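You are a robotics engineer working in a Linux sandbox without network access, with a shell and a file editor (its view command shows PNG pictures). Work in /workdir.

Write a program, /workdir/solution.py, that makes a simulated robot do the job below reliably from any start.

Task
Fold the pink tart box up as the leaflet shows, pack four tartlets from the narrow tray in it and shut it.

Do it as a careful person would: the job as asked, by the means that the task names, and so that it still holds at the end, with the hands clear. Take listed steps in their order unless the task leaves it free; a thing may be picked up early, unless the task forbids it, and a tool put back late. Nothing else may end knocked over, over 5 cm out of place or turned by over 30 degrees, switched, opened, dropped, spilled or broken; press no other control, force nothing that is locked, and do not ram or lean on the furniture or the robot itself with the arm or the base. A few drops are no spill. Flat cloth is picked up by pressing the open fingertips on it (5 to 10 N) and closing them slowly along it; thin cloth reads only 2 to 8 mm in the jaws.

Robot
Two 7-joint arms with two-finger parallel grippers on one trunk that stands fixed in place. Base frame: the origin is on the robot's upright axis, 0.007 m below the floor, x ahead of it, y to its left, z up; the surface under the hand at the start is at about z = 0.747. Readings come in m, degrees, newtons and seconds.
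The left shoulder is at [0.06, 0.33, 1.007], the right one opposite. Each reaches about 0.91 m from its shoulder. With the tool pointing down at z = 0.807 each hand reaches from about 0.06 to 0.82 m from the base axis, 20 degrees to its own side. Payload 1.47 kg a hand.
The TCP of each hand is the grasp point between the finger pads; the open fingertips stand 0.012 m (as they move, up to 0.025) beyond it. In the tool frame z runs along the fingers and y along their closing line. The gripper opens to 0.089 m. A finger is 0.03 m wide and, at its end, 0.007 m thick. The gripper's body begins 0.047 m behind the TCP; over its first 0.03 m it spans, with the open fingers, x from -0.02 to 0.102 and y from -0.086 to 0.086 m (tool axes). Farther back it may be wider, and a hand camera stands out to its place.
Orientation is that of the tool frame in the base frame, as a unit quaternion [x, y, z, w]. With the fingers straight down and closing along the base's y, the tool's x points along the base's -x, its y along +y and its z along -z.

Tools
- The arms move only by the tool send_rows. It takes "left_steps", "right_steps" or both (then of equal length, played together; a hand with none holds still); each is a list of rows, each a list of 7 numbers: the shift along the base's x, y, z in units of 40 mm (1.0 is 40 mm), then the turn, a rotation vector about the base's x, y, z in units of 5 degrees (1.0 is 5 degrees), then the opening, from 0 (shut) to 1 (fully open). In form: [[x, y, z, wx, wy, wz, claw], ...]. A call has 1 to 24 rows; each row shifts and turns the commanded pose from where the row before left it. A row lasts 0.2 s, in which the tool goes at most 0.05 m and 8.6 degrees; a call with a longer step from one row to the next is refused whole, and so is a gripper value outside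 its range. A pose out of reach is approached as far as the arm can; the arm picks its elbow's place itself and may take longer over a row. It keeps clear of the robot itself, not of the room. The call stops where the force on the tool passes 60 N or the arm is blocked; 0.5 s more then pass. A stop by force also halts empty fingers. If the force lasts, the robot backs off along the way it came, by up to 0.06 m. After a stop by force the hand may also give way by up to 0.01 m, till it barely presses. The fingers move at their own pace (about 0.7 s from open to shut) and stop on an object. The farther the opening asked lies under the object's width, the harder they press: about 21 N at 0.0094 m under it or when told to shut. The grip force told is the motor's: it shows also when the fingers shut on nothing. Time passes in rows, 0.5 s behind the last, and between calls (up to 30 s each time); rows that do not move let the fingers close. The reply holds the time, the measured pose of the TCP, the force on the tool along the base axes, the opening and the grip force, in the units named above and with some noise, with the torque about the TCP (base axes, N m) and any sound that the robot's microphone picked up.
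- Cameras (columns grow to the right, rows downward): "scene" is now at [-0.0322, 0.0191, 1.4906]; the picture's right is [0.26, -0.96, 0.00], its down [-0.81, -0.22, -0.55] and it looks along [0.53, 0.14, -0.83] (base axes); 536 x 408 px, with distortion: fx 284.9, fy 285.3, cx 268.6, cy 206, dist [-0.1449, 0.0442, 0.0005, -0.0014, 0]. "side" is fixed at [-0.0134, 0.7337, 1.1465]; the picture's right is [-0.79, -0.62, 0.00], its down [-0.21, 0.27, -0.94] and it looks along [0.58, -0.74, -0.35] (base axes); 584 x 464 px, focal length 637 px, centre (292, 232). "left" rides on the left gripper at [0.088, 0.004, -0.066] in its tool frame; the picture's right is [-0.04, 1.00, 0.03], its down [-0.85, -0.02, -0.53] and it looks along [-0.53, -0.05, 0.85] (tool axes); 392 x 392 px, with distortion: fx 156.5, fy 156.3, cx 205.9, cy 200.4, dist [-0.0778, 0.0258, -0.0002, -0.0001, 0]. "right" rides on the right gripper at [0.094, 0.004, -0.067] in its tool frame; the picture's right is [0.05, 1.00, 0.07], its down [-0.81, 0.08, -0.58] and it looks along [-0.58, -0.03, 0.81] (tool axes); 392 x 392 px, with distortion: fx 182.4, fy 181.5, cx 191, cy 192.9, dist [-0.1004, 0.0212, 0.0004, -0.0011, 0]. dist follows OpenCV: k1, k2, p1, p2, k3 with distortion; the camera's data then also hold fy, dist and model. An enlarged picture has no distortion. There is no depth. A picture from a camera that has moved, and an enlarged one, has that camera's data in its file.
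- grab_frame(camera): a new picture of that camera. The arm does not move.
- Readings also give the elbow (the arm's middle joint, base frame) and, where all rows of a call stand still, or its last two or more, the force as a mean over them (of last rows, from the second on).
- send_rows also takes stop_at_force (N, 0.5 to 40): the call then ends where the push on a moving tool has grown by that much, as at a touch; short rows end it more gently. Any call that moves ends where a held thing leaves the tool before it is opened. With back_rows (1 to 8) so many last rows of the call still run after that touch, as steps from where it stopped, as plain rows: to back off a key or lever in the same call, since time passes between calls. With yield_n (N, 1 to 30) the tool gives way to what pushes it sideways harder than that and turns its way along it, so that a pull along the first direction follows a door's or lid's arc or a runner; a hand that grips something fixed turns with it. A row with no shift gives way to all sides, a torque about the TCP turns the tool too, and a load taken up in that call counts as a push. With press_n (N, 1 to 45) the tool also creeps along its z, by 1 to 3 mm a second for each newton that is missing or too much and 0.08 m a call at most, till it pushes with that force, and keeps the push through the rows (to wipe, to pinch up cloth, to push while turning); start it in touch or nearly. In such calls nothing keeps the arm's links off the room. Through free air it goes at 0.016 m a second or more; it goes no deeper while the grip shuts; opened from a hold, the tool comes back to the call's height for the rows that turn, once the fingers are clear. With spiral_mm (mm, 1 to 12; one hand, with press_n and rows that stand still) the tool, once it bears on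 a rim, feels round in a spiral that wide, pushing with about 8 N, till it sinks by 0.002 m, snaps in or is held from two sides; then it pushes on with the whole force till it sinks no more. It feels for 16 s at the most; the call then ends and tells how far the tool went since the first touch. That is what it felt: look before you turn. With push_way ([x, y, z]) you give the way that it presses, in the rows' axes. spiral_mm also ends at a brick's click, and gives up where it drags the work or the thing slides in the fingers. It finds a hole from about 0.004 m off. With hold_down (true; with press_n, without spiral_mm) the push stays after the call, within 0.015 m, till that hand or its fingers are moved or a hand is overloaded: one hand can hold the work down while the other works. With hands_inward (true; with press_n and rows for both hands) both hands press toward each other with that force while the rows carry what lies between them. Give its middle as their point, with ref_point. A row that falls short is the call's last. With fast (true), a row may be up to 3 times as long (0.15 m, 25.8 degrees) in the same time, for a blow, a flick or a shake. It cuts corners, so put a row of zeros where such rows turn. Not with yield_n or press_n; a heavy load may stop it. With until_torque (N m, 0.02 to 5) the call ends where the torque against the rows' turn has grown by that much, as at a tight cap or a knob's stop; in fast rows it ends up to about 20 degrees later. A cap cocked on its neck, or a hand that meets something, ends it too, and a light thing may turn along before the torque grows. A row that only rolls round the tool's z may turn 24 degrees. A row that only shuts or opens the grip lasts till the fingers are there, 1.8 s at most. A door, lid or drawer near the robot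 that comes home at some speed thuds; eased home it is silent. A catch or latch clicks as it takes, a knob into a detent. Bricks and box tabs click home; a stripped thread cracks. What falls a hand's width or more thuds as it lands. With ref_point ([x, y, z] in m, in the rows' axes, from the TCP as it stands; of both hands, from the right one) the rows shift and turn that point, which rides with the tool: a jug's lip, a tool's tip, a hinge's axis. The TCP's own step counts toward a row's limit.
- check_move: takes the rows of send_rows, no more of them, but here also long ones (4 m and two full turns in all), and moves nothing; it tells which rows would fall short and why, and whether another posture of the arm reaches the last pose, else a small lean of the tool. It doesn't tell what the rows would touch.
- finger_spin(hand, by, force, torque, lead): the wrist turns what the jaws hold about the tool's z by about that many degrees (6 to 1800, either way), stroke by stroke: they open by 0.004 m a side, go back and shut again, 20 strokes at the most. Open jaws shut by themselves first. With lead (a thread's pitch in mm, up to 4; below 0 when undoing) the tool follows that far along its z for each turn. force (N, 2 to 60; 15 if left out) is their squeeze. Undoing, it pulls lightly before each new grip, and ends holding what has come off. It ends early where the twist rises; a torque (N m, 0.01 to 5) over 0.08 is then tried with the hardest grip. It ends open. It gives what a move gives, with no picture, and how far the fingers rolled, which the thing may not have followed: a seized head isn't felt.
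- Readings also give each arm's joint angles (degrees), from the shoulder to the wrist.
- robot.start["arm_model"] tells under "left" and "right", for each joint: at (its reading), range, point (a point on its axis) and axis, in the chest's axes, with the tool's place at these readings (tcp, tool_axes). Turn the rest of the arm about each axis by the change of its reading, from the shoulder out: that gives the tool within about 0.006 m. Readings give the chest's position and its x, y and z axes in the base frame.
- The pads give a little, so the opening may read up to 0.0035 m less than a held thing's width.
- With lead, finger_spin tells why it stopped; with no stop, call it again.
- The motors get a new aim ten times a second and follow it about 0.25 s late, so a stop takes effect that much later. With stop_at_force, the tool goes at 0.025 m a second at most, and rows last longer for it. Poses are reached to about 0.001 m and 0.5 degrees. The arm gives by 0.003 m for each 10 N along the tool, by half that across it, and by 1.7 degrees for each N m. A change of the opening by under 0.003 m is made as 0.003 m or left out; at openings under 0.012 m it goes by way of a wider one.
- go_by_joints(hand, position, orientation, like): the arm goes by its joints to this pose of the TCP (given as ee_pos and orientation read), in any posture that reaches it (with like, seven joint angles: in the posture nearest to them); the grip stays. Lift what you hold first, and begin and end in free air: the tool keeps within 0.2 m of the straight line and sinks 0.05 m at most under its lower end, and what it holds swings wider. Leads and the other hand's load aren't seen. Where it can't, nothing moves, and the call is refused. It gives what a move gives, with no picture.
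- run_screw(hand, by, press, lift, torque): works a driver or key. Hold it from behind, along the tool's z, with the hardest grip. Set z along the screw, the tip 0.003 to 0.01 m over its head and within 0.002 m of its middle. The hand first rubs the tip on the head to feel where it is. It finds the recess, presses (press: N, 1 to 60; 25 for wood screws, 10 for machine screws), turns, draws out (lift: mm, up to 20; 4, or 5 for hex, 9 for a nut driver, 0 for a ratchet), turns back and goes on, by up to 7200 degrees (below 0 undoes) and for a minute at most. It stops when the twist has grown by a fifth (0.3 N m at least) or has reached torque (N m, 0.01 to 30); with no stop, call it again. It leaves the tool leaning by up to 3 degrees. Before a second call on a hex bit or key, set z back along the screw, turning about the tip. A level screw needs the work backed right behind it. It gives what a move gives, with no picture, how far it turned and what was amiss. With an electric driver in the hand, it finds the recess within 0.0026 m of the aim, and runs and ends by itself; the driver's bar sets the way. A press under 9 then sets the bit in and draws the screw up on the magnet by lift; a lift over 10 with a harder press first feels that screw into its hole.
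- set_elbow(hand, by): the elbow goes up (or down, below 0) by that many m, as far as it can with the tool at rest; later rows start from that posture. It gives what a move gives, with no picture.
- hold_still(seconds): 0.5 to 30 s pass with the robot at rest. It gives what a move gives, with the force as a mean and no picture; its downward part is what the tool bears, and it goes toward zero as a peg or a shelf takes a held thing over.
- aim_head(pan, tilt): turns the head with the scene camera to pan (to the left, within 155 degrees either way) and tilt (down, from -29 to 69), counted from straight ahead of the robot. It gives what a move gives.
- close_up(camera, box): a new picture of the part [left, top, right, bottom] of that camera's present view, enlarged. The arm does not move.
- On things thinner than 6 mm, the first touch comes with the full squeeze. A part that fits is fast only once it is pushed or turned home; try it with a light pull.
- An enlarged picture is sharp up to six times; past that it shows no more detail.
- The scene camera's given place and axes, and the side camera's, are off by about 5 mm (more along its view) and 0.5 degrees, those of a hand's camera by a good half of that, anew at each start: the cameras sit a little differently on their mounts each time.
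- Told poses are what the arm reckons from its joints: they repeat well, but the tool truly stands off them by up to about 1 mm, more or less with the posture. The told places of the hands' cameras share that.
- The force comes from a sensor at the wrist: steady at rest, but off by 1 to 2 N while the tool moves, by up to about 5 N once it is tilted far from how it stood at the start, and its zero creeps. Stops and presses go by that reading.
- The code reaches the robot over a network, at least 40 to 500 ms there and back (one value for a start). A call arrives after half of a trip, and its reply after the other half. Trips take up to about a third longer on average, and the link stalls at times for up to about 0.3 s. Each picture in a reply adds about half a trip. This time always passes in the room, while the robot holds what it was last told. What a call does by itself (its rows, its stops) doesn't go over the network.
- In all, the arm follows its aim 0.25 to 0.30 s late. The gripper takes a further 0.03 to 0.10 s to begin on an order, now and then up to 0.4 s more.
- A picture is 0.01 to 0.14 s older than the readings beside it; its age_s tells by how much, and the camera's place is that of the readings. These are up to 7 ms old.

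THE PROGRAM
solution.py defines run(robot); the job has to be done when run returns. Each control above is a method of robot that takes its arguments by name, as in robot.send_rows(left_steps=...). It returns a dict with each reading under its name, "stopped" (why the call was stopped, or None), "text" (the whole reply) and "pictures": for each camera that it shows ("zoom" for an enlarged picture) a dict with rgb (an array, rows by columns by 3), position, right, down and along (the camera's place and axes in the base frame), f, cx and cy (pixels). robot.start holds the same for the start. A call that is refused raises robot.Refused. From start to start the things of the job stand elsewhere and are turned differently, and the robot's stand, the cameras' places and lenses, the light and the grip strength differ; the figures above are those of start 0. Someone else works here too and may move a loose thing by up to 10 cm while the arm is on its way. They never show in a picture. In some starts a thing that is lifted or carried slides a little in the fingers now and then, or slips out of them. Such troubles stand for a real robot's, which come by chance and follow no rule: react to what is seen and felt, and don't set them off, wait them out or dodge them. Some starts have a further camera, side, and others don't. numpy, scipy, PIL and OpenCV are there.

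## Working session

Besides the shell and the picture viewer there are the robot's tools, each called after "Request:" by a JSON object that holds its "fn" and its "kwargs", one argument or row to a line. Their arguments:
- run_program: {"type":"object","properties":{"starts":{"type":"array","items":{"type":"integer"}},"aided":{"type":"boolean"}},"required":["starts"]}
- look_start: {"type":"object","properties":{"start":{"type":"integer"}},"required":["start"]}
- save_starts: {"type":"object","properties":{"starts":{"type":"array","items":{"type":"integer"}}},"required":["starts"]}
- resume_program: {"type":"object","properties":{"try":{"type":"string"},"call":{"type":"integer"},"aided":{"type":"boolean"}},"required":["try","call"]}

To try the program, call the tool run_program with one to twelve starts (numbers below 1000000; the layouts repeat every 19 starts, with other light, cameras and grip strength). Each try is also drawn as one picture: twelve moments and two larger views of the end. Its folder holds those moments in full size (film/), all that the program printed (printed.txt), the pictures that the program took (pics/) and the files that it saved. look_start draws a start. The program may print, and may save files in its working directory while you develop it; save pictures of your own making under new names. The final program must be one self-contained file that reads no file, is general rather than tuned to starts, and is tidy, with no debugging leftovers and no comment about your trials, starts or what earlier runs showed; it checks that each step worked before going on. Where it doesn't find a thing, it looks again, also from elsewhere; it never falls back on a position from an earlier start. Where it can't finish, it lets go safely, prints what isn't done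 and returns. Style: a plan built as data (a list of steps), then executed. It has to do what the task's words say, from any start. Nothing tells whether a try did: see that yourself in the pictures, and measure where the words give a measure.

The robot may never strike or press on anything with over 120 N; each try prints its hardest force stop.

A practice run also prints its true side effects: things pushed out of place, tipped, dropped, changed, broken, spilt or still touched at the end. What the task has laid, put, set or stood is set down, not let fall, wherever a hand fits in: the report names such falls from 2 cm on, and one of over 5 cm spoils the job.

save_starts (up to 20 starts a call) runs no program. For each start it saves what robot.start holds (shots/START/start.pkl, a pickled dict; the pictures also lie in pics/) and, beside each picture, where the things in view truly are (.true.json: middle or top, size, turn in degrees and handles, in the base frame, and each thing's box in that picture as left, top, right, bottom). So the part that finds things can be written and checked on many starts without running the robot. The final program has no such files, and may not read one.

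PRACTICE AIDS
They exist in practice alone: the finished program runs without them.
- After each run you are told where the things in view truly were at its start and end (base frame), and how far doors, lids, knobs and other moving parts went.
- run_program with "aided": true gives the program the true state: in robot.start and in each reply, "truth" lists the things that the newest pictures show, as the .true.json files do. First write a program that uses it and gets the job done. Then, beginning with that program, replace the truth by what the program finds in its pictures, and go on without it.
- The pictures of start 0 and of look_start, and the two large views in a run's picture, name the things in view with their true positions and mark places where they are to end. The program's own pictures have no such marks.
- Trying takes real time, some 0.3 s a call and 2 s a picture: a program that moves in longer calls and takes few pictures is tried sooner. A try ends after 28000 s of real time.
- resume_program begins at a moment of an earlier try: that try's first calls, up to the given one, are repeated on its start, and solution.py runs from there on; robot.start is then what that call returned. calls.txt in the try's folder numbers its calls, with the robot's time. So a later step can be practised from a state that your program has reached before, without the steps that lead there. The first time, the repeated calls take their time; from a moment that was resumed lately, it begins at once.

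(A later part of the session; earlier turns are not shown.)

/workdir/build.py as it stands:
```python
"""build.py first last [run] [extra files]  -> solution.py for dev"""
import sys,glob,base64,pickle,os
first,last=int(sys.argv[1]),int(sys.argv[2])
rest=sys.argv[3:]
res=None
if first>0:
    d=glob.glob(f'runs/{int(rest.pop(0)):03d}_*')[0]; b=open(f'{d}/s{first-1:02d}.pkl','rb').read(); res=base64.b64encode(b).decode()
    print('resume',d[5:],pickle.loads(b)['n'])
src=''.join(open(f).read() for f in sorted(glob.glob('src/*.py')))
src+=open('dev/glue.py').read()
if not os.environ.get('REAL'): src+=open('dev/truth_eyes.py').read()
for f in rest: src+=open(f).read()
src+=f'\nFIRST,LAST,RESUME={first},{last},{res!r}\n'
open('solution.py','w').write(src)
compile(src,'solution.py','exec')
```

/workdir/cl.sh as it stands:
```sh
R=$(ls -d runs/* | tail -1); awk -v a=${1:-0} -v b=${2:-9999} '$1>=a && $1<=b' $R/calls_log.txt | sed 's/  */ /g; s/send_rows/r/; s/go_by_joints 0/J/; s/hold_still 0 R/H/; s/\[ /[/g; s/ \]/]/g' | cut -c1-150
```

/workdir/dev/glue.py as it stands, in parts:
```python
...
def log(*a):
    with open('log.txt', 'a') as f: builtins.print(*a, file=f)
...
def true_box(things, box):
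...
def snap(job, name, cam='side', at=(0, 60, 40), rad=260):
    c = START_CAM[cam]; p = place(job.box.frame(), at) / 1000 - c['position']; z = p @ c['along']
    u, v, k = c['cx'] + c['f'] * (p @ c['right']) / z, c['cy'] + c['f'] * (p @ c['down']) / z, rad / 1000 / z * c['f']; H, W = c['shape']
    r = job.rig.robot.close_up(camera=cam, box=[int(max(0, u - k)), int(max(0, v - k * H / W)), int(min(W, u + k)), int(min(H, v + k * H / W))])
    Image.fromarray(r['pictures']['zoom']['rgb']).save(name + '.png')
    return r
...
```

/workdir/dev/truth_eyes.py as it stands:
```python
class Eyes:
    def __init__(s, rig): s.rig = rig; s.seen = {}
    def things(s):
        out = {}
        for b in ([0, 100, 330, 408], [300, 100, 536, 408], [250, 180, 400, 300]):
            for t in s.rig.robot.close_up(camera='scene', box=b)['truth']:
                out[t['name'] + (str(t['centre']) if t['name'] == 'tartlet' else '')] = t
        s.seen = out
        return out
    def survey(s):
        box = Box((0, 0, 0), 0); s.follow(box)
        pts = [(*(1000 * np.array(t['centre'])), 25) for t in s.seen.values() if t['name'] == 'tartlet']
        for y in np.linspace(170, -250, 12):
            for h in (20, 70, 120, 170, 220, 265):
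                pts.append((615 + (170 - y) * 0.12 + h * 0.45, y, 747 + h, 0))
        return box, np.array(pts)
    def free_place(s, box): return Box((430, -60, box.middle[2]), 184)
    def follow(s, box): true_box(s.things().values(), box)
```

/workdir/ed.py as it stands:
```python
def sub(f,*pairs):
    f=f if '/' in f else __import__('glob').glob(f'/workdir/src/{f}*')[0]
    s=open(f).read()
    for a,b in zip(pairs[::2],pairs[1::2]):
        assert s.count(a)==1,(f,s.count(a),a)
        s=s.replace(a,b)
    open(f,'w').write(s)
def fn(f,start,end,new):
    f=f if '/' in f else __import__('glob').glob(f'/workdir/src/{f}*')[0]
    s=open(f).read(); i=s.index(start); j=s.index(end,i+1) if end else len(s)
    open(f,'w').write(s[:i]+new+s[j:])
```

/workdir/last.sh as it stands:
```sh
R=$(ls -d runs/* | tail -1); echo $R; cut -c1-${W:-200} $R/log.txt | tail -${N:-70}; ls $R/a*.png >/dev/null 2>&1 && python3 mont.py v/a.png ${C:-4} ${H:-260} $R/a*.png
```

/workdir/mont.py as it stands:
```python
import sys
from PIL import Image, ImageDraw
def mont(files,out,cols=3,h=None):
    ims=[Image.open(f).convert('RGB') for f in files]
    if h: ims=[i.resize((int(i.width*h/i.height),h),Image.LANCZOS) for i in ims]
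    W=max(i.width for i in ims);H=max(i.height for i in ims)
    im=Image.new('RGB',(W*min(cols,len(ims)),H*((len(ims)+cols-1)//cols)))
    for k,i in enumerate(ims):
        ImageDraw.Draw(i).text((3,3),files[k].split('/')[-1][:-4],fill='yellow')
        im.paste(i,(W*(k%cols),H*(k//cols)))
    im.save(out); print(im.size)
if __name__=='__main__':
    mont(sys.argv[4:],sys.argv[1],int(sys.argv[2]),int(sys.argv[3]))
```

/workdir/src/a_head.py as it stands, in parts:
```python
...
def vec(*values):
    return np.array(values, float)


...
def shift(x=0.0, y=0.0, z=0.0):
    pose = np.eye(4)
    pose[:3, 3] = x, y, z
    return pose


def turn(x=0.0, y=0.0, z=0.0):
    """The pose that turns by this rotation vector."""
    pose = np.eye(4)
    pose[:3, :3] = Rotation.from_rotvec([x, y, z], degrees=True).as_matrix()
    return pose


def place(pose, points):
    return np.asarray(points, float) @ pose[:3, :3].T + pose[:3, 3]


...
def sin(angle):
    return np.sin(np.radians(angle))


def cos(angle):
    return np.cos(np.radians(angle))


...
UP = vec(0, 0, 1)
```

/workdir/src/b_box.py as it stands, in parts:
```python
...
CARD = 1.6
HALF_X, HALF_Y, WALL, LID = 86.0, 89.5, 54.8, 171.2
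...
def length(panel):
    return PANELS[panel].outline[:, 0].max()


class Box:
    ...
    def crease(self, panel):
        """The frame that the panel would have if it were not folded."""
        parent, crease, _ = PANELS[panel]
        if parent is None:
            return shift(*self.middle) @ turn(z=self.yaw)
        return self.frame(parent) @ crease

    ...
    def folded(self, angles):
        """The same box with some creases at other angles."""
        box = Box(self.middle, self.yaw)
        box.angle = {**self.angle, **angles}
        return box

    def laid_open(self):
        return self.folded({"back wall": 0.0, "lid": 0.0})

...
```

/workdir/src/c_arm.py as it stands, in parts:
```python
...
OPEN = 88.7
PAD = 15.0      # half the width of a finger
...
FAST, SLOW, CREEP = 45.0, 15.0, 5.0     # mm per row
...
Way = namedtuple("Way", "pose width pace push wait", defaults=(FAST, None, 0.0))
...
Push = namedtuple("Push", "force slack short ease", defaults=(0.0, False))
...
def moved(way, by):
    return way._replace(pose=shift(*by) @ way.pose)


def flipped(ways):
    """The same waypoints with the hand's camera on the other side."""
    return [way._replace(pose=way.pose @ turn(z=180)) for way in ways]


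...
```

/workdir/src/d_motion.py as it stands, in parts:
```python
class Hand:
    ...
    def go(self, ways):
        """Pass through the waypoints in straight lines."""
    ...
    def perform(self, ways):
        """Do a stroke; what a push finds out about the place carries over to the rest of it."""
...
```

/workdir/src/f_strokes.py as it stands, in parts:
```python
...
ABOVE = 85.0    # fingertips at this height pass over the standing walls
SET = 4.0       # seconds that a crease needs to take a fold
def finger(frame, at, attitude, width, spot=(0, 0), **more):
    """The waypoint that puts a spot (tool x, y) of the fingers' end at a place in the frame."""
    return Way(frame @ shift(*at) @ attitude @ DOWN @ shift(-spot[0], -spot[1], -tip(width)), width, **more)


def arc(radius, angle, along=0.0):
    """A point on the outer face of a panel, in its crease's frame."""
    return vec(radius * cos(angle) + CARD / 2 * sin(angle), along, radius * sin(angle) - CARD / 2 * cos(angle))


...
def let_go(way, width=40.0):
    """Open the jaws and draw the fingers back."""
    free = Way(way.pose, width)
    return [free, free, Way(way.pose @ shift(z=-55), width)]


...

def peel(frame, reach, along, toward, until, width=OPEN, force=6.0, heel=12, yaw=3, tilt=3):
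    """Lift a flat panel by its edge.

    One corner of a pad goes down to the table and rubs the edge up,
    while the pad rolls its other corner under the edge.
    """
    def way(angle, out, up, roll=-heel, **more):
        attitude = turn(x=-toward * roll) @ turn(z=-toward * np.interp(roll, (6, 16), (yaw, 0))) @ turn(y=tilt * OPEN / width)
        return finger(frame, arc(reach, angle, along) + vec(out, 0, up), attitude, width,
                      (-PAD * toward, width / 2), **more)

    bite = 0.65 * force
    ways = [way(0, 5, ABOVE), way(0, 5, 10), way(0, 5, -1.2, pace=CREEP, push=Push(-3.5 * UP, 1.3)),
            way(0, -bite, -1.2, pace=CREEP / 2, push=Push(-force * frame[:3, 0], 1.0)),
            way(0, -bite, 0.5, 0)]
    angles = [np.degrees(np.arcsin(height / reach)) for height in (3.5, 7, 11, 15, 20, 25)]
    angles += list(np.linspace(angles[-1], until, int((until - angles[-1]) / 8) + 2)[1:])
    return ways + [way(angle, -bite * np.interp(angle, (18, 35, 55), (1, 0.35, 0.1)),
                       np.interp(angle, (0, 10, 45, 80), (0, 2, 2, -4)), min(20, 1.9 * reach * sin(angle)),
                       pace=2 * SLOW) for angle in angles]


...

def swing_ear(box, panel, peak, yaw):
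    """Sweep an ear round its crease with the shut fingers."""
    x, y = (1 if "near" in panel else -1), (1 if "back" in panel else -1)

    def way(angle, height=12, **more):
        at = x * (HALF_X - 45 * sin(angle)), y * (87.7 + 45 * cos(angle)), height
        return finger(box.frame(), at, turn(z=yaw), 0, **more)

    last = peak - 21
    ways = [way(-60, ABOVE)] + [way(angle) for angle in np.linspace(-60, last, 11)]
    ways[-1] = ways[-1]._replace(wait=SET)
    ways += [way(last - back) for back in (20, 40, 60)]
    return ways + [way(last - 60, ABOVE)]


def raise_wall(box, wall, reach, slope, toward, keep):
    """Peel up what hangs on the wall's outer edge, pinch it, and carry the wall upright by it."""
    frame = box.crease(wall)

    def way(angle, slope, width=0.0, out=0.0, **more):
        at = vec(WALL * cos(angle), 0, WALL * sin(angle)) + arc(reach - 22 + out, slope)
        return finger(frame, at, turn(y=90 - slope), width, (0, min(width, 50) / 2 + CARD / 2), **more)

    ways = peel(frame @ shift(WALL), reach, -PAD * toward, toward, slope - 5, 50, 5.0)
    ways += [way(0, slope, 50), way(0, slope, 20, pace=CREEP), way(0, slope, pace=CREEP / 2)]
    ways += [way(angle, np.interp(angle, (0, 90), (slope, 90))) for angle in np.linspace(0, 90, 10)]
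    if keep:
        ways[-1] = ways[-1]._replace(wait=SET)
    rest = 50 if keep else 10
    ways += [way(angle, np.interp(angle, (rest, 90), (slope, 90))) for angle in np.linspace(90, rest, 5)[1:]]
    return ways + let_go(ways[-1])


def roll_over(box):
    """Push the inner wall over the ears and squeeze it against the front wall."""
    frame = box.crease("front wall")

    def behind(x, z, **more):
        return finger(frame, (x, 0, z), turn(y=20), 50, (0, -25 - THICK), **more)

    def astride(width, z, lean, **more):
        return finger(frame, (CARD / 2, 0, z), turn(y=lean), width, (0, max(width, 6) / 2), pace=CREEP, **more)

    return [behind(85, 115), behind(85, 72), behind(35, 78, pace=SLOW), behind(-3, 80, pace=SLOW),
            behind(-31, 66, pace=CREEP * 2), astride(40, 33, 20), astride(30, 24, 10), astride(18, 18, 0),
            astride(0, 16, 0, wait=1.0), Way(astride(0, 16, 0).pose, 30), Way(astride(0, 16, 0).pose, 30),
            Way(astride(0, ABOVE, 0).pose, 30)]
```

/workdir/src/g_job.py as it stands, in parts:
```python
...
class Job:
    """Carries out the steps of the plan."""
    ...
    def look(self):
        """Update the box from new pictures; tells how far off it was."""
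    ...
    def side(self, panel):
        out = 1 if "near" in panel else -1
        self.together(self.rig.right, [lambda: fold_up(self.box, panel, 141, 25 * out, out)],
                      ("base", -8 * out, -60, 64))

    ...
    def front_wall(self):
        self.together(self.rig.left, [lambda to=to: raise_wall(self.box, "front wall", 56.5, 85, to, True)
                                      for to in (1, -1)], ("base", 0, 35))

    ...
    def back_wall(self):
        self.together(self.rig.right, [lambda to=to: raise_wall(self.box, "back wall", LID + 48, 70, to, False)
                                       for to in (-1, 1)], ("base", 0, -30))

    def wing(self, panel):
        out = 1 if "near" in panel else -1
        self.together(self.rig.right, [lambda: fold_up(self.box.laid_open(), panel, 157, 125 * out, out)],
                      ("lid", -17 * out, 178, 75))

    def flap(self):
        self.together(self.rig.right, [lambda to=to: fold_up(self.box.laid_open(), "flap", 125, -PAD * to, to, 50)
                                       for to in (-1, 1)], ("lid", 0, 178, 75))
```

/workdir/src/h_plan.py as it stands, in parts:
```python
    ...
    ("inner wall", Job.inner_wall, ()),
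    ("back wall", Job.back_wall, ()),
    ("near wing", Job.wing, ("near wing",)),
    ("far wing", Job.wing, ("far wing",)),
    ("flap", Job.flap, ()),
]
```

```bash
cd /workdir && awk '$1>=44 && $1<=48' runs/017_start0/calls_log.txt | sed 's/  */ /g' | cut -c1-150; cat > dev/x.py <<'EOF'
def extra(job):
    h=job.rig.right; job.look()
    fr=job.box.crease("far side")
    snap(job,'b','side',(-140,35,5),35)
    def rep():
        T=np.linalg.inv(fr)@h.pose; A=place(T,(-15,-OPEN/2,12)); F=fr[:3,:3].T@(h.force-h.tare)
        return f"{A[0]:.1f},{A[2]:.1f}|{F[0]:.1f},{F[2]:.1f}|{54*sin(true_box(job.rig.reply['truth'],job.box.folded({})).angle['far side']):.1f}"
    def w(x,z,tilt,yaw,roll,**k): return flipped([finger(fr,(x,-25,z),turn(x=-roll)@turn(z=yaw)@turn(y=tilt),OPEN,(15,OPEN/2),**k)])[0]
    h.way=Way(h.pose,OPEN)
    for k,att in enumerate(((3,3,12),(3,3,0),(3,15,20),(3,0,0),(8,3,12))):
        log('tilt yaw roll',att)
        h.go([moved(h.way,12*UP),w(58,12,*att),w(58,12,*att)]); h.tare=h.force
        z=1.5; h.go([w(57,z,*att,pace=3)]); h.go([w(56,z,*att)]); 
        while (h.force-h.tare)[2]<0.6: z-=0.3; h.go([w(56,z,*att)])
        o=[rep()]
        if k==0: snap(job,'a0','side',(-140,25,3),20)
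        for x in np.arange(55.3,45,-0.7):
            h.go([w(x,z,*att)]); o.append(rep())
            if (fr[:3,:3].T@(h.force-h.tare))[0]>3.5: break
        if k==0: snap(job,'a1','side',(-140,25,3),20)
        log('  '.join(o)); o=[]
        for dz in (1,2,3,5,7,9):
            h.go([w(x,z+dz,*att)]); o.append(rep())
            if k==0 and dz in (2,5): snap(job,f'a{dz}','side',(-140,25,3),20)
        log('  up '+'  '.join(o))
        h.go([moved(h.way,10*fr[:3,0])]*2)
EOF
python3 build.py 3 2 17 dev/x.py
```

```text
45 send_rows 18 R 6.4 [ 329.6 329.3 1017.3] [ 0.2 -0.2 -0.1] 63.9 [335. -67.1 802. ] [ 0.1 -0.2 -0.2] 2.0
46 hold_still 0 R 1.1 [ 329.6 329.3 1017.3] [ 0. 0. -0.1] 63.9 [335. -67.1 802.1] [ 0.2 -0.3 -0.4] 2.0
47 send_rows 4 R 2.1 [ 329.9 329.3 1017.2] [-0.1 0.2 0. ] 63.9 [325.1 -67.7 856.2] [ 0.4 -0.4 0. ] 39.9
resume 017_start0 54
```

Request:
{"fn": "resume_program", "kwargs": {
  "try": "018_start0",
  "call": 70,
  "aided": true
}}

```text
start 0: the program ran to its end; ended at 182 s after 110 calls; force stops 0; side effects: party box is still touched; picture: runs/022_start0/film.png
truly, at the start (base frame, m): pink tart box middle [0.437, -0.048, 0.748], turned -161.0 degrees; tartlet middle [0.451, 0.305, 0.762], turned 161.0 degrees; pink tart box inside top [0.437, -0.049, 0.749], turned -161.0 degrees; tartlet middle [0.525, 0.272, 0.762], turned -20.0 degrees; tartlet middle [0.379, 0.278, 0.762], turned 145.0 degrees; tartlet middle [0.593, 0.288, 0.762], turned 19.0 degrees; pump barrel middle [0.347, 0.425, 0.771], turned -139.0 degrees; pink tart box left side middle [0.544, -0.011, 0.748], turned to -0.0 degrees (shut 90.0, open 0.0); pink tart box front wall middle [0.399, 0.062, 0.748], turned to -0.0 degrees (shut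 90.0, open 0.0); seal ring middle [0.29, 0.365, 0.751], turned -45.0 degrees; pink tart box left front ear middle [0.506, 0.099, 0.748], turned to -0.0 degrees (shut 90.0, open 0.0); plunger spring middle [0.455, 0.381, 0.759], turned -77.0 degrees; pink tart box wall top middle [0.389, 0.09, 0.748], turned to -0.0 degrees (shut 90.0, open 0.0); narrow tray middle [0.492, 0.284, 0.751], turned -95.0 degrees; pink tart box inner wall middle [0.38, 0.118, 0.748], turned to -0.0 degrees (shut 90.0, open 0.0); pink tart box right side middle [0.33, -0.085, 0.748], turned to -0.0 degrees (shut 90.0, open 0.0)
truly, at the end (base frame, m): pink tart box middle [0.43, -0.06, 0.748], turned -176.0 degrees; tartlet middle [0.451, 0.305, 0.762], turned 161.0 degrees; pink tart box inside top [0.43, -0.061, 0.749], turned -176.0 degrees; tartlet middle [0.525, 0.272, 0.762], turned -20.0 degrees; tartlet middle [0.379, 0.278, 0.762], turned 145.0 degrees; tartlet middle [0.593, 0.288, 0.762], turned 19.0 degrees; pink tart box left side middle [0.543, -0.053, 0.748], turned to 0.0 degrees (shut 90.0, open 0.0); pink tart box front wall middle [0.422, 0.056, 0.748], turned to 0.1 degrees (shut 90.0, open 0.0); pink tart box left back ear middle [0.55, -0.169, 0.748], turned to 0.0 degrees (shut 90.0, open 0.0); pink tart box wall top middle [0.42, 0.086, 0.748], turned to 0.0 degrees (shut 90.0, open 0.0); pink tart box right side middle [0.339, -0.066, 0.774], turned to 80.0 degrees (shut 90.0, open 0.0); pink tart box right front ear middle [0.331, 0.05, 0.774], turned to -0.9 degrees (shut 90.0, open 0.0); pink tart box inner wall middle [0.418, 0.115, 0.748], turned to 0.0 degrees (shut 90.0, open 0.0); pink tart box back wall middle [0.437, -0.177, 0.748], turned to 0.2 degrees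 (shut 90.0, open 0.0); pink tart box left front ear middle [0.535, 0.063, 0.748], turned to 0.0 degrees (shut 90.0, open 0.0); pink tart box right back ear middle [0.346, -0.182, 0.774], turned to -0.9 degrees (shut 90.0, open 0.0)
truly, parts that move: pink tart box left side turns from 90 (shut) to 0 (open) degrees: -0 at the start, -0 to 8.8 on the way, 0 at the end; pink tart box front wall turns from 90 (shut) to 0 (open) degrees: -0 at the start, -0 to 0.1 on the way, 0.1 at the end; pink tart box left front ear turns from 90 (shut) to 0 (open) degrees: -0 at the start, -0 to -0 on the way, 0 at the end; pink tart box wall top turns from 90 (shut) to 0 (open) degrees: -0 at the start, -0 to -0 on the way, 0 at the end; pink tart box inner wall turns from 90 (shut) to 0 (open) degrees: -0 at the start, -0 to -0 on the way, 0 at the end; pink tart box right side turns from 90 (shut) to 0 (open) degrees: -0 at the start, -0 to 80 on the way, 80 at the end; pink tart box left back ear turns from 90 (shut) to 0 (open) degrees: 0 at the start, 0 to 0 on the way, 0 at the end; pink tart box right front ear turns from 90 (shut) to 0 (open) degrees: -0.9 at the start, -0.9 to -0.9 on the way, -0.9 at the end
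```

```bash
cd /workdir && W=330 bash last.sh
```

```text
runs/022_start0
tilt yaw roll (3, 3, 12)
55.3,-0.1|0.8,2.4|0.0  54.9,-0.1|1.2,2.4|0.0  53.9,-0.2|1.2,2.5|0.0  53.5,-0.2|2.5,1.8|0.0  53.4,-0.2|2.4,2.0|0.0  53.7,-0.2|3.1,1.9|0.0  53.5,-0.2|5.1,0.9|0.0
  up 53.4,0.3|6.0,0.1|0.6  53.3,1.2|6.0,0.2|1.3  53.1,2.1|6.0,0.0|2.2  53.2,3.8|6.2,-0.1|4.0  52.9,5.8|4.9,-0.4|5.9  52.5,7.7|4.6,-0.3|7.7
tilt yaw roll (3, 3, 0)
55.8,-0.1|0.7,1.9|0.2  55.6,-0.1|1.0,2.3|0.2  54.7,-0.2|1.0,2.7|0.2  53.7,-0.3|1.3,2.4|0.2  53.3,-0.3|2.4,1.9|0.2  52.8,0.0|2.0,2.8|-0.0  52.5,0.8|2.0,3.4|-0.0  51.7,1.2|3.1,3.7|-0.0  51.2,1.4|2.9,3.6|-0.0  50.7,1.5|3.1,3.8|-0.0  50.5,1.3|2.9,3.8|-0.0  49.7,1.5|2.8,4.0|-0.0  48.6,1.4|2.7,3.9|-0.0  47.9,1.4|2.4,3.7|-0.0  46.8,1.4
  up 46.8,1.4|2.5,3.9|-0.0  45.0,1.9|1.7,2.7|-0.0  44.2,1.7|-0.7,1.6|-0.0  44.6,4.3|-0.1,-0.1|-0.0  45.4,6.2|-0.1,0.0|-0.0  44.8,8.3|0.0,0.2|-0.0
tilt yaw roll (3, 15, 20)
56.3,0.2|0.6,2.5|0.0  55.8,0.4|1.3,2.2|0.0  54.9,0.4|1.5,2.3|0.0  54.1,0.2|1.4,2.6|0.0  53.5,0.3|2.0,2.1|0.0  53.4,0.2|3.0,1.6|0.0  53.3,0.2|3.3,1.9|0.1  53.2,0.4|5.3,0.7|0.1
  up 53.1,0.7|6.2,-0.1|0.7  52.9,1.4|6.2,-0.4|1.4  52.8,2.4|6.2,-0.4|2.3  52.5,3.8|5.2,-0.5|4.0  52.4,6.0|4.5,-0.7|6.0  52.3,8.0|4.2,-1.1|7.8
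tilt yaw roll (3, 0, 0)
56.4,-0.1|0.6,1.4|0.0  56.2,-0.2|0.8,1.8|0.0  54.2,0.1|-0.3,0.8|0.0  54.5,0.0|0.5,1.3|0.0  53.1,0.0|-0.3,2.1|-0.0  52.9,0.1|2.7,-0.5|0.2  52.6,0.4|1.1,1.9|-0.0  52.2,1.1|1.7,2.6|-0.0  52.2,1.1|2.1,3.0|-0.0  51.1,1.5|2.6,3.1|-0.0  50.1,1.6|2.7,3.4|-0.0  49.4,1.5|2.2,3.3|-0.0  48.5,2.0|1.9,3.6|-0.0  48.4,1.9|1.9,3.3|-0.0  47.5,1.7
  up 45.3,1.7|1.4,2.6|-0.0  44.6,1.7|0.3,1.3|-0.0  45.5,1.9|-0.6,0.4|-0.0  45.2,4.2|-0.2,-0.1|-0.0  45.0,6.3|-0.3,-0.3|-0.0  45.7,8.6|-0.4,0.0|-0.0
tilt yaw roll (8, 3, 12)
56.6,0.1|0.9,1.6|0.0  56.3,0.1|1.2,1.9|0.0  55.4,0.1|1.2,2.1|0.0  54.8,0.3|1.3,2.4|0.0  54.0,0.3|1.3,2.4|0.0  53.5,0.4|1.8,2.3|0.0  53.3,0.3|2.9,1.9|0.0  53.3,0.4|2.9,2.1|0.0  53.2,0.4|5.2,0.9|0.0
  up 53.1,1.0|6.0,-0.1|0.6  52.8,2.6|5.9,-0.2|2.3  52.7,3.2|6.2,-0.5|2.8  52.5,4.6|6.1,-0.6|4.5  52.2,6.6|4.9,-0.5|6.4  52.2,8.3|4.6,-1.0|8.3
(1308, 260)
```

```bash
cd /workdir && cat > dev/x.py <<'EOF'
def extra(job):
    h=job.rig.right
    h.way=Way(h.pose,OPEN)
    for top,yaw,tilt,force in ((10,3,4,6),(10,8,4,6),(10,15,4,6),(10,8,8,6),(10,8,4,4),(25,8,5,6)):
        job.look()
        fr=job.box.crease("far side"); toward=-1; bite=0.65*force
        def way(angle, out, up, roll=-12, yaw=yaw, **more):
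            attitude = turn(x=-toward * roll) @ turn(z=-toward * yaw) @ turn(y=tilt)
            return flipped([finger(fr, arc(54, angle, -25) + vec(out*cos(angle), 0, up+out*sin(angle)), attitude, OPEN, (-PAD * toward, OPEN / 2), **more)])[0]
        def rep():
            T=np.linalg.inv(fr)@h.pose; A=place(T,(-15,-OPEN/2,12)); F=fr[:3,:3].T@(h.force-h.tare)
            return f"{A[0]:.1f},{A[2]:.1f}|{F[0]:.1f},{F[2]:.1f}|{54*sin(true_box(job.rig.reply['truth'],job.box.folded({})).angle['far side']):.1f}"
        h.go([moved(h.way,12*UP),way(0,5,10),way(0,5,10)]); o=[]
        snap(job,'b','side',(-140,35,5),35)
        f=h.perform([way(0, 4, -0.5, pace=CREEP, push=Push(-2.5 * UP, 1.3)),way(0, -bite, -0.5, pace=CREEP / 2, push=Push(-force * fr[:3, 0], 1.0))]); o.append(rep())
        def go(ws): h.go([moved(w,f) for w in ws]); o.append(rep())
        go([way(a,-bite,0) for a in np.linspace(0,top,int(top/4)+2)[1:]])
        go([way(top,-bite,0,20)])
        go([way(top,-bite,0,20,0)])
        if top>20:
            for a,b,u in ((32,3,-1),(40,2,-2),(50,1,-3),(60,0,-4),(70,0,-5)): go([way(a,-b,u,20,0)])
        log(top,yaw,tilt,force,'  '.join(o))
        h.go([moved(h.way,10*fr[:3,0])]*2)
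EOF
python3 build.py 3 2 17 dev/x.py
```

```text
resume 017_start0 54
```

Request:
{"fn": "resume_program", "kwargs": {
  "try": "018_start0",
  "call": 70,
  "aided": true
}}

```text
start 0: the program ran to its end; ended at 156 s after 78 calls; force stops 0; side effects: party box is still touched; picture: runs/023_start0/film.png
truly, at the start (base frame, m): pink tart box middle [0.437, -0.048, 0.748], turned -161.0 degrees; tartlet middle [0.451, 0.305, 0.762], turned 161.0 degrees; pink tart box inside top [0.437, -0.049, 0.749], turned -161.0 degrees; tartlet middle [0.525, 0.272, 0.762], turned -20.0 degrees; tartlet middle [0.379, 0.278, 0.762], turned 145.0 degrees; tartlet middle [0.593, 0.288, 0.762], turned 19.0 degrees; pump barrel middle [0.347, 0.425, 0.771], turned -139.0 degrees; pink tart box left side middle [0.544, -0.011, 0.748], turned to -0.0 degrees (shut 90.0, open 0.0); pink tart box front wall middle [0.399, 0.062, 0.748], turned to -0.0 degrees (shut 90.0, open 0.0); seal ring middle [0.29, 0.365, 0.751], turned -45.0 degrees; pink tart box left front ear middle [0.506, 0.099, 0.748], turned to -0.0 degrees (shut 90.0, open 0.0); plunger spring middle [0.455, 0.381, 0.759], turned -77.0 degrees; pink tart box wall top middle [0.389, 0.09, 0.748], turned to -0.0 degrees (shut 90.0, open 0.0); narrow tray middle [0.492, 0.284, 0.751], turned -95.0 degrees; pink tart box inner wall middle [0.38, 0.118, 0.748], turned to -0.0 degrees (shut 90.0, open 0.0); pink tart box right side middle [0.33, -0.085, 0.748], turned to -0.0 degrees (shut 90.0, open 0.0)
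truly, at the end (base frame, m): pink tart box middle [0.429, -0.061, 0.748], turned -177.0 degrees; tartlet middle [0.451, 0.305, 0.762], turned 161.0 degrees; pink tart box inside top [0.429, -0.062, 0.749], turned -177.0 degrees; tartlet middle [0.525, 0.272, 0.762], turned -20.0 degrees; tartlet middle [0.379, 0.278, 0.762], turned 145.0 degrees; tartlet middle [0.593, 0.288, 0.762], turned 19.0 degrees; pink tart box front wall middle [0.422, 0.056, 0.748], turned to 0.0 degrees (shut 90.0, open 0.0); pink tart box left side middle [0.542, -0.055, 0.75], turned to 5.2 degrees (shut 90.0, open 0.0); pink tart box wall top middle [0.421, 0.085, 0.748], turned to 0.0 degrees (shut 90.0, open 0.0); pink tart box left back ear middle [0.548, -0.17, 0.75], turned to 0.0 degrees (shut 90.0, open 0.0); pink tart box right side middle [0.338, -0.066, 0.774], turned to 80.0 degrees (shut 90.0, open 0.0); pink tart box right front ear middle [0.331, 0.05, 0.774], turned to -0.9 degrees (shut 90.0, open 0.0); pink tart box back wall middle [0.436, -0.178, 0.748], turned to 0.0 degrees (shut 90.0, open 0.0); pink tart box inner wall middle [0.419, 0.114, 0.748], turned to 0.0 degrees (shut 90.0, open 0.0); pink tart box left front ear middle [0.535, 0.062, 0.75], turned to 0.0 degrees (shut 90.0, open 0.0); pink tart box right back ear middle [0.345, -0.182, 0.774], turned to -0.9 degrees (shut 90.0, open 0.0)
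truly, parts that move: pink tart box left side turns from 90 (shut) to 0 (open) degrees: -0 at the start, -0 to 22.6 on the way, 5.2 at the end; pink tart box front wall turns from 90 (shut) to 0 (open) degrees: -0 at the start, -0 to 0.1 on the way, 0 at the end; pink tart box left front ear turns from 90 (shut) to 0 (open) degrees: -0 at the start, -0 to -0 on the way, 0 at the end; pink tart box wall top turns from 90 (shut) to 0 (open) degrees: -0 at the start, -0 to -0 on the way, 0 at the end; pink tart box inner wall turns from 90 (shut) to 0 (open) degrees: -0 at the start, -0 to -0 on the way, 0 at the end; pink tart box right side turns from 90 (shut) to 0 (open) degrees: -0 at the start, -0 to 80 on the way, 80 at the end; pink tart box left back ear turns from 90 (shut) to 0 (open) degrees: 0 at the start, 0 to 0 on the way, 0 at the end; pink tart box right front ear turns from 90 (shut) to 0 (open) degrees: -0.9 at the start, -0.9 to -0.9 on the way, -0.9 at the end
```

```bash
cd /workdir && W=330 bash last.sh
```

```text
runs/023_start0
10 3 4 6 53.1,-0.0|6.7,0.4|0.1  52.3,8.4|6.9,-0.3|8.6  49.7,10.8|0.6,3.9|-0.0  50.3,11.1|0.7,5.0|-0.0
10 8 4 6 53.5,-0.1|5.7,1.1|0.1  52.6,7.7|5.9,-0.6|7.7  49.8,9.7|0.0,3.5|-0.0  53.0,10.0|5.5,0.5|0.1
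10 15 4 6 53.3,0.2|6.7,-0.1|0.3  52.4,8.5|7.9,-0.4|8.6  48.0,11.1|-2.0,8.3|0.0  52.8,10.0|6.9,0.6|0.1
10 8 8 6 53.5,0.3|5.0,1.8|0.3  52.7,8.1|7.0,-0.3|7.9  49.3,9.8|0.1,4.3|-0.0  52.6,10.5|6.0,1.6|0.2
10 8 4 4 53.7,0.1|3.6,3.1|0.3  52.6,7.4|5.8,-0.9|7.7  50.7,9.8|-0.3,4.8|0.0  53.2,10.1|2.7,3.0|0.0
25 8 5 6 53.5,0.0|5.1,2.3|0.1  48.9,20.4|6.0,-0.1|20.8  44.7,19.2|-0.1,0.3|4.9  45.2,19.0|0.2,0.0|4.9  43.4,24.3|0.1,-0.1|4.9  39.8,29.6|0.1,0.0|4.9  34.2,36.1|0.1,0.0|4.9  27.5,41.2|0.0,0.0|4.9  18.4,43.5|-0.3,-0.1|4.9
```

```bash
cd /workdir
python3 - <<'EOF'
from ed import *
fn('f_','def peel(','def swing_ear','''def peel(frame, reach, along, toward, width=OPEN, force=6.0):
    """Break the crease of a flat panel: the corner of a pad catches its edge and leads it up."""
    def way(angle, out, up=0.0, **more):
        attitude = (turn(x=-17 * toward * sin(angle + 60)) @ turn(z=17 * toward * cos(angle + 60))
                    @ turn(y=6 - angle / 6))
        return finger(frame, arc(reach + out, angle, along) + up * UP, attitude, width,
                      (PAD * toward, width / 2), **more)

    bite = 0.65 * force
    ways = [way(0, 5, ABOVE), way(0, 5, 10), way(0, 5, -0.5, pace=CREEP, push=Push(-2.6 * UP, 1.4)),
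            way(0, -bite, -0.5, pace=CREEP / 2, push=Push(-force * frame[:3, 0], 1.0))]
    ways += [way(angle, -bite * np.interp(angle, (20, 50), (1, 0.6)))
             for angle in (3, 7, 12, 17, 23, 30, 38, 47, 56, 65, 75)]
    ways[-1] = ways[-1]._replace(wait=1.5)
    return ways + [way(72, 9), way(50, 12)]


def scoop(frame, reach, along, toward, until, width=OPEN, tilt=15):
    """Get a pad under the edge of a panel that stands a little off the table, and raise it."""
    def way(angle, out=0.0):
        lean = np.interp(angle, (30, 75), (tilt, 2))
        at = arc(reach + out, angle, along) - 17 * vec(sin(lean), 0, cos(lean))
        return finger(frame, at, turn(x=-12 * toward) @ turn(y=lean), width, (PAD * toward, width / 2))

    return [way(35, 14), way(22, 6)] + [way(angle) for angle in np.linspace(24, until, 7)]


def fold_up(box, panel, peak, along, toward, width=OPEN, tilt=15):
    """Take a panel off the table and bend it past upright, so that it springs back to there."""
    frame, reach = box.crease(panel), length(panel)

    def way(at, **more):
        return finger(frame, at, turn(x=-12 * toward) @ turn(y=2), width, (PAD * toward, width / 2), **more)

    ways = peel(frame, reach, along, toward, width) + scoop(frame, reach, along, toward, 85, width, tilt)
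    ways += [way(arc(reach - 15, angle, along)) for angle in np.linspace(95, peak, 5)]
    ways[-1] = ways[-1]._replace(wait=SET)
    ways += [way(arc(reach - 13, angle, along)) for angle in np.linspace(peak, 70, 4)[1:]]
    return ways + [way(vec(15, along, ABOVE))]


''')
fn('f_','def raise_wall(','def roll_over','''def raise_wall(box, wall, span, reach, slope, toward, keep):
    """Pinch the panel that hangs on the far end of the wall, and carry the wall upright by it."""
    frame = box.crease(wall)

    def way(angle, slope, width=0.0, **more):
        at = vec(span * cos(angle), 0, span * sin(angle)) + arc(reach - 22, slope)
        return finger(frame, at, turn(y=90 - slope), width, (0, width / 2 + CARD / 2), **more)

    ways = scoop(frame @ shift(span), reach, PAD * toward, toward, slope - 5, 50)
    ways = (peel(frame @ shift(span), reach, PAD * toward, toward, 50) if keep else [moved(ways[0], ABOVE * UP)]) + ways
    ways += [way(0, slope, 50), way(0, slope, 20, pace=CREEP), way(0, slope, pace=CREEP / 2)]
    ways += [way(angle, np.interp(angle, (0, 90), (slope, 90))) for angle in np.linspace(0, 90, 13)]
    if keep:
        ways[-1] = ways[-1]._replace(wait=SET)
    rest = 50 if keep else 0
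    ways += [way(angle, np.interp(angle, (rest, 90), (slope, 90))) for angle in np.arange(80, rest - 1, -10)]
    return ways + let_go(ways[-1])


''')
sub('g_','lambda: fold_up(self.box, panel, 141, 25 * out, out)]','lambda tilt=tilt: fold_up(self.box, panel, 141, 50 * out, out, OPEN, tilt) for tilt in (15, 5)]',
'"front wall", 56.5, 85','"front wall", WALL, 56.5, 85','"back wall", LID + 48, 70','"back wall", WALL + LID, 48, 75',
'lambda: fold_up(self.box.laid_open(), panel, 157, 125 * out, out)]','lambda tilt=tilt: fold_up(self.box.laid_open(), panel, 157, 143 * out, out, OPEN, tilt) for tilt in (15, 5)]',
'125, -PAD * to, to','125, PAD * to, to')
sub('h_','''    ("back wall", Job.back_wall, ()),
''','''    ("flap", Job.flap, ()),
    ("back wall", Job.back_wall, ()),
''','''wing",)),
    ("flap", Job.flap, ()),
''','''wing",)),
''')
EOF
python3 build.py 3 13 17
```

```text
resume 017_start0 54
```

Request:
{"fn": "resume_program", "kwargs": {
  "try": "017_start0",
  "call": 54,
  "aided": true
}}

```text
start 0: the program ran to its end; ended at 229 s after 123 calls; force stops 0; side effects: none; picture: runs/024_start0/film.png
truly, at the start (base frame, m): pink tart box middle [0.437, -0.048, 0.748], turned -161.0 degrees; tartlet middle [0.451, 0.305, 0.762], turned 161.0 degrees; pink tart box inside top [0.437, -0.049, 0.749], turned -161.0 degrees; tartlet middle [0.525, 0.272, 0.762], turned -20.0 degrees; tartlet middle [0.379, 0.278, 0.762], turned 145.0 degrees; tartlet middle [0.593, 0.288, 0.762], turned 19.0 degrees; pump barrel middle [0.347, 0.425, 0.771], turned -139.0 degrees; pink tart box left side middle [0.544, -0.011, 0.748], turned to -0.0 degrees (shut 90.0, open 0.0); pink tart box front wall middle [0.399, 0.062, 0.748],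 turned to -0.0 degrees (shut 90.0, open 0.0); seal ring middle [0.29, 0.365, 0.751], turned -45.0 degrees; pink tart box left front ear middle [0.506, 0.099, 0.748], turned to -0.0 degrees (shut 90.0, open 0.0); plunger spring middle [0.455, 0.381, 0.759], turned -77.0 degrees; pink tart box wall top middle [0.389, 0.09, 0.748], turned to -0.0 degrees (shut 90.0, open 0.0); narrow tray middle [0.492, 0.284, 0.751], turned -95.0 degrees; pink tart box inner wall middle [0.38, 0.118, 0.748], turned to -0.0 degrees (shut 90.0, open 0.0); pink tart box right side middle [0.33, -0.085, 0.748], turned to -0.0 degrees (shut 90.0, open 0.0)
truly, at the end (base frame, m): pink tart box middle [0.426, -0.059, 0.748], turned -176.0 degrees; tartlet middle [0.451, 0.305, 0.762], turned 161.0 degrees; pink tart box inside top [0.426, -0.06, 0.749], turned -176.0 degrees; tartlet middle [0.525, 0.272, 0.762], turned -20.0 degrees; tartlet middle [0.379, 0.278, 0.762], turned 145.0 degrees; tartlet middle [0.593, 0.288, 0.762], turned 19.0 degrees; pink tart box right front ear middle [0.354, 0.037, 0.779], turned to 61.3 degrees (shut 90.0, open 0.0); pink tart box front wall middle [0.418, 0.057, 0.748], turned to 0.4 degrees (shut 90.0, open 0.0); pink tart box right back ear middle [0.371, -0.154, 0.779], turned to 82.5 degrees (shut 90.0, open 0.0); pink tart box right side middle [0.336, -0.066, 0.775], turned to 80.3 degrees (shut 90.0, open 0.0); pink tart box wall top middle [0.416, 0.087, 0.748], turned to 0.7 degrees (shut 90.0, open 0.0); pink tart box back wall middle [0.435, -0.176, 0.748], turned to 0.0 degrees (shut 90.0, open 0.0); pink tart box inner wall middle [0.414, 0.115, 0.749], turned to 0.8 degrees (shut 90.0, open 0.0); pink tart box left side middle [0.539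, -0.051, 0.748], turned to 0.0 degrees (shut 90.0, open 0.0); pink tart box left front ear middle [0.53, 0.065, 0.748], turned to 0.0 degrees (shut 90.0, open 0.0); pink tart box left back ear middle [0.547, -0.167, 0.748], turned to 0.0 degrees (shut 90.0, open 0.0)
truly, parts that move: pink tart box left side turns from 90 (shut) to 0 (open) degrees: -0 at the start, -0 to 0.2 on the way, 0 at the end; pink tart box front wall turns from 90 (shut) to 0 (open) degrees: -0 at the start, -0 to 0.5 on the way, 0.4 at the end; pink tart box left front ear turns from 90 (shut) to 0 (open) degrees: -0 at the start, -0 to -0 on the way, 0 at the end; pink tart box wall top turns from 90 (shut) to 0 (open) degrees: -0 at the start, -0 to 0.7 on the way, 0.7 at the end; pink tart box inner wall turns from 90 (shut) to 0 (open) degrees: -0 at the start, -0 to 0.8 on the way, 0.8 at the end; pink tart box right side turns from 90 (shut) to 0 (open) degrees: -0 at the start, -0 to 89.9 on the way, 80.3 at the end; pink tart box right back ear turns from 90 (shut) to 0 (open) degrees: -0.9 at the start, -0.9 to 142.3 on the way, 82.5 at the end; pink tart box right front ear turns from 90 (shut) to 0 (open) degrees: -0.9 at the start, -0.9 to 108.6 on the way, 61.3 at the end
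```

```bash
cd /workdir && bash last.sh
```

```text
runs/024_start0
pairs 24 16 [(4.4, (30,), True, (15,), True), (4.6, (30,), True, (15,), True)]
joints [ 34.   5.   4. 137.  53.  27.  87.] [ 18.  21.   3. 110.  20.  52. 102.] gap 50.0 room 8.0 43.0
== 3 far side t=96 real=37 call=78 [429.7 -60.5 747.7] 183.9 ns=80 nfe=-1 nbe=-1
  STOP stopped in row 4 (left hand): the held thing left the tool; the commanded pose is now the measured one
pairs 24 5 [(14.1, (20,), True, (0,), False), (14.1, (20,), True, (90,), False)]
joints [ 47.   9.  -7. 132.  33.  29. 106.] [-25. -43.  58. 158.  43.  58.  83.] gap 38.0 room 9.0 1.0
== 4 near back ear t=124 real=71 call=101 [428.8 -59.5 747.7] 183.8 ns=79 nfe=-1 nbe=83
== 5 far back ear t=139 real=95 call=112 [428.7 -59.5 747.7] 183.8 ns=79 nfe=-1 nbe=83
pairs 24 24 [(10.8, (20,), False, (0,), True), (11.0, (20,), False, (0,), True)]
joints [ 29.   2.  -1. 139.  33.  35.  88.] [ 50.  -9.   0. 146.   0.  42. 144.] gap 37.0 room 10.0 1.0
== 6 near front ear t=164 real=128 call=133 [427.2 -58.4 747.9] 184.0 ns=80 nfe=61 nbe=83
== 7 far front ear t=179 real=151 call=144 [427.4 -58.3 747.9] 184.1 ns=80 nfe=61 nbe=83
== 8 front wall t=211 real=196 call=162 [427.8 -58.4 747.8] 184.1 ns=80 nfe=61 nbe=82 wt=1 iw=1
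== 9 inner wall t=226 real=217 call=175 [427.8 -58.4 747.8] 184.1 ns=80 nfe=61 nbe=82 wt=1 iw=1
pairs 24 0 []
Traceback (most recent call last):
  File "solution.py", line 835, in run
    act(job, *args); job.look()
    ~~~^^^^^^^^^^^^
  File "solution.py", line 746, in flap
    self.together(self.rig.right, [lambda to=to: fold_up(self.box.laid_open(), "flap", 125, PAD * to, to, 50)
    ~~~~~~~~~~~~~^^^^^^^^^^^^^^^^^^^^^^^^^^^^^^^^^^^^^^^^^^^^^^^^^^^^^^^^^^^^^^^^^^^^^^^^^^^^^^^^^^^^^^^^^^^^
  File "solution.py", line 696, in together
    raise Trouble("the hands do not both fit at the box")
<run_path>.Trouble: the hands do not both fit at the box

(1308, 520)
```

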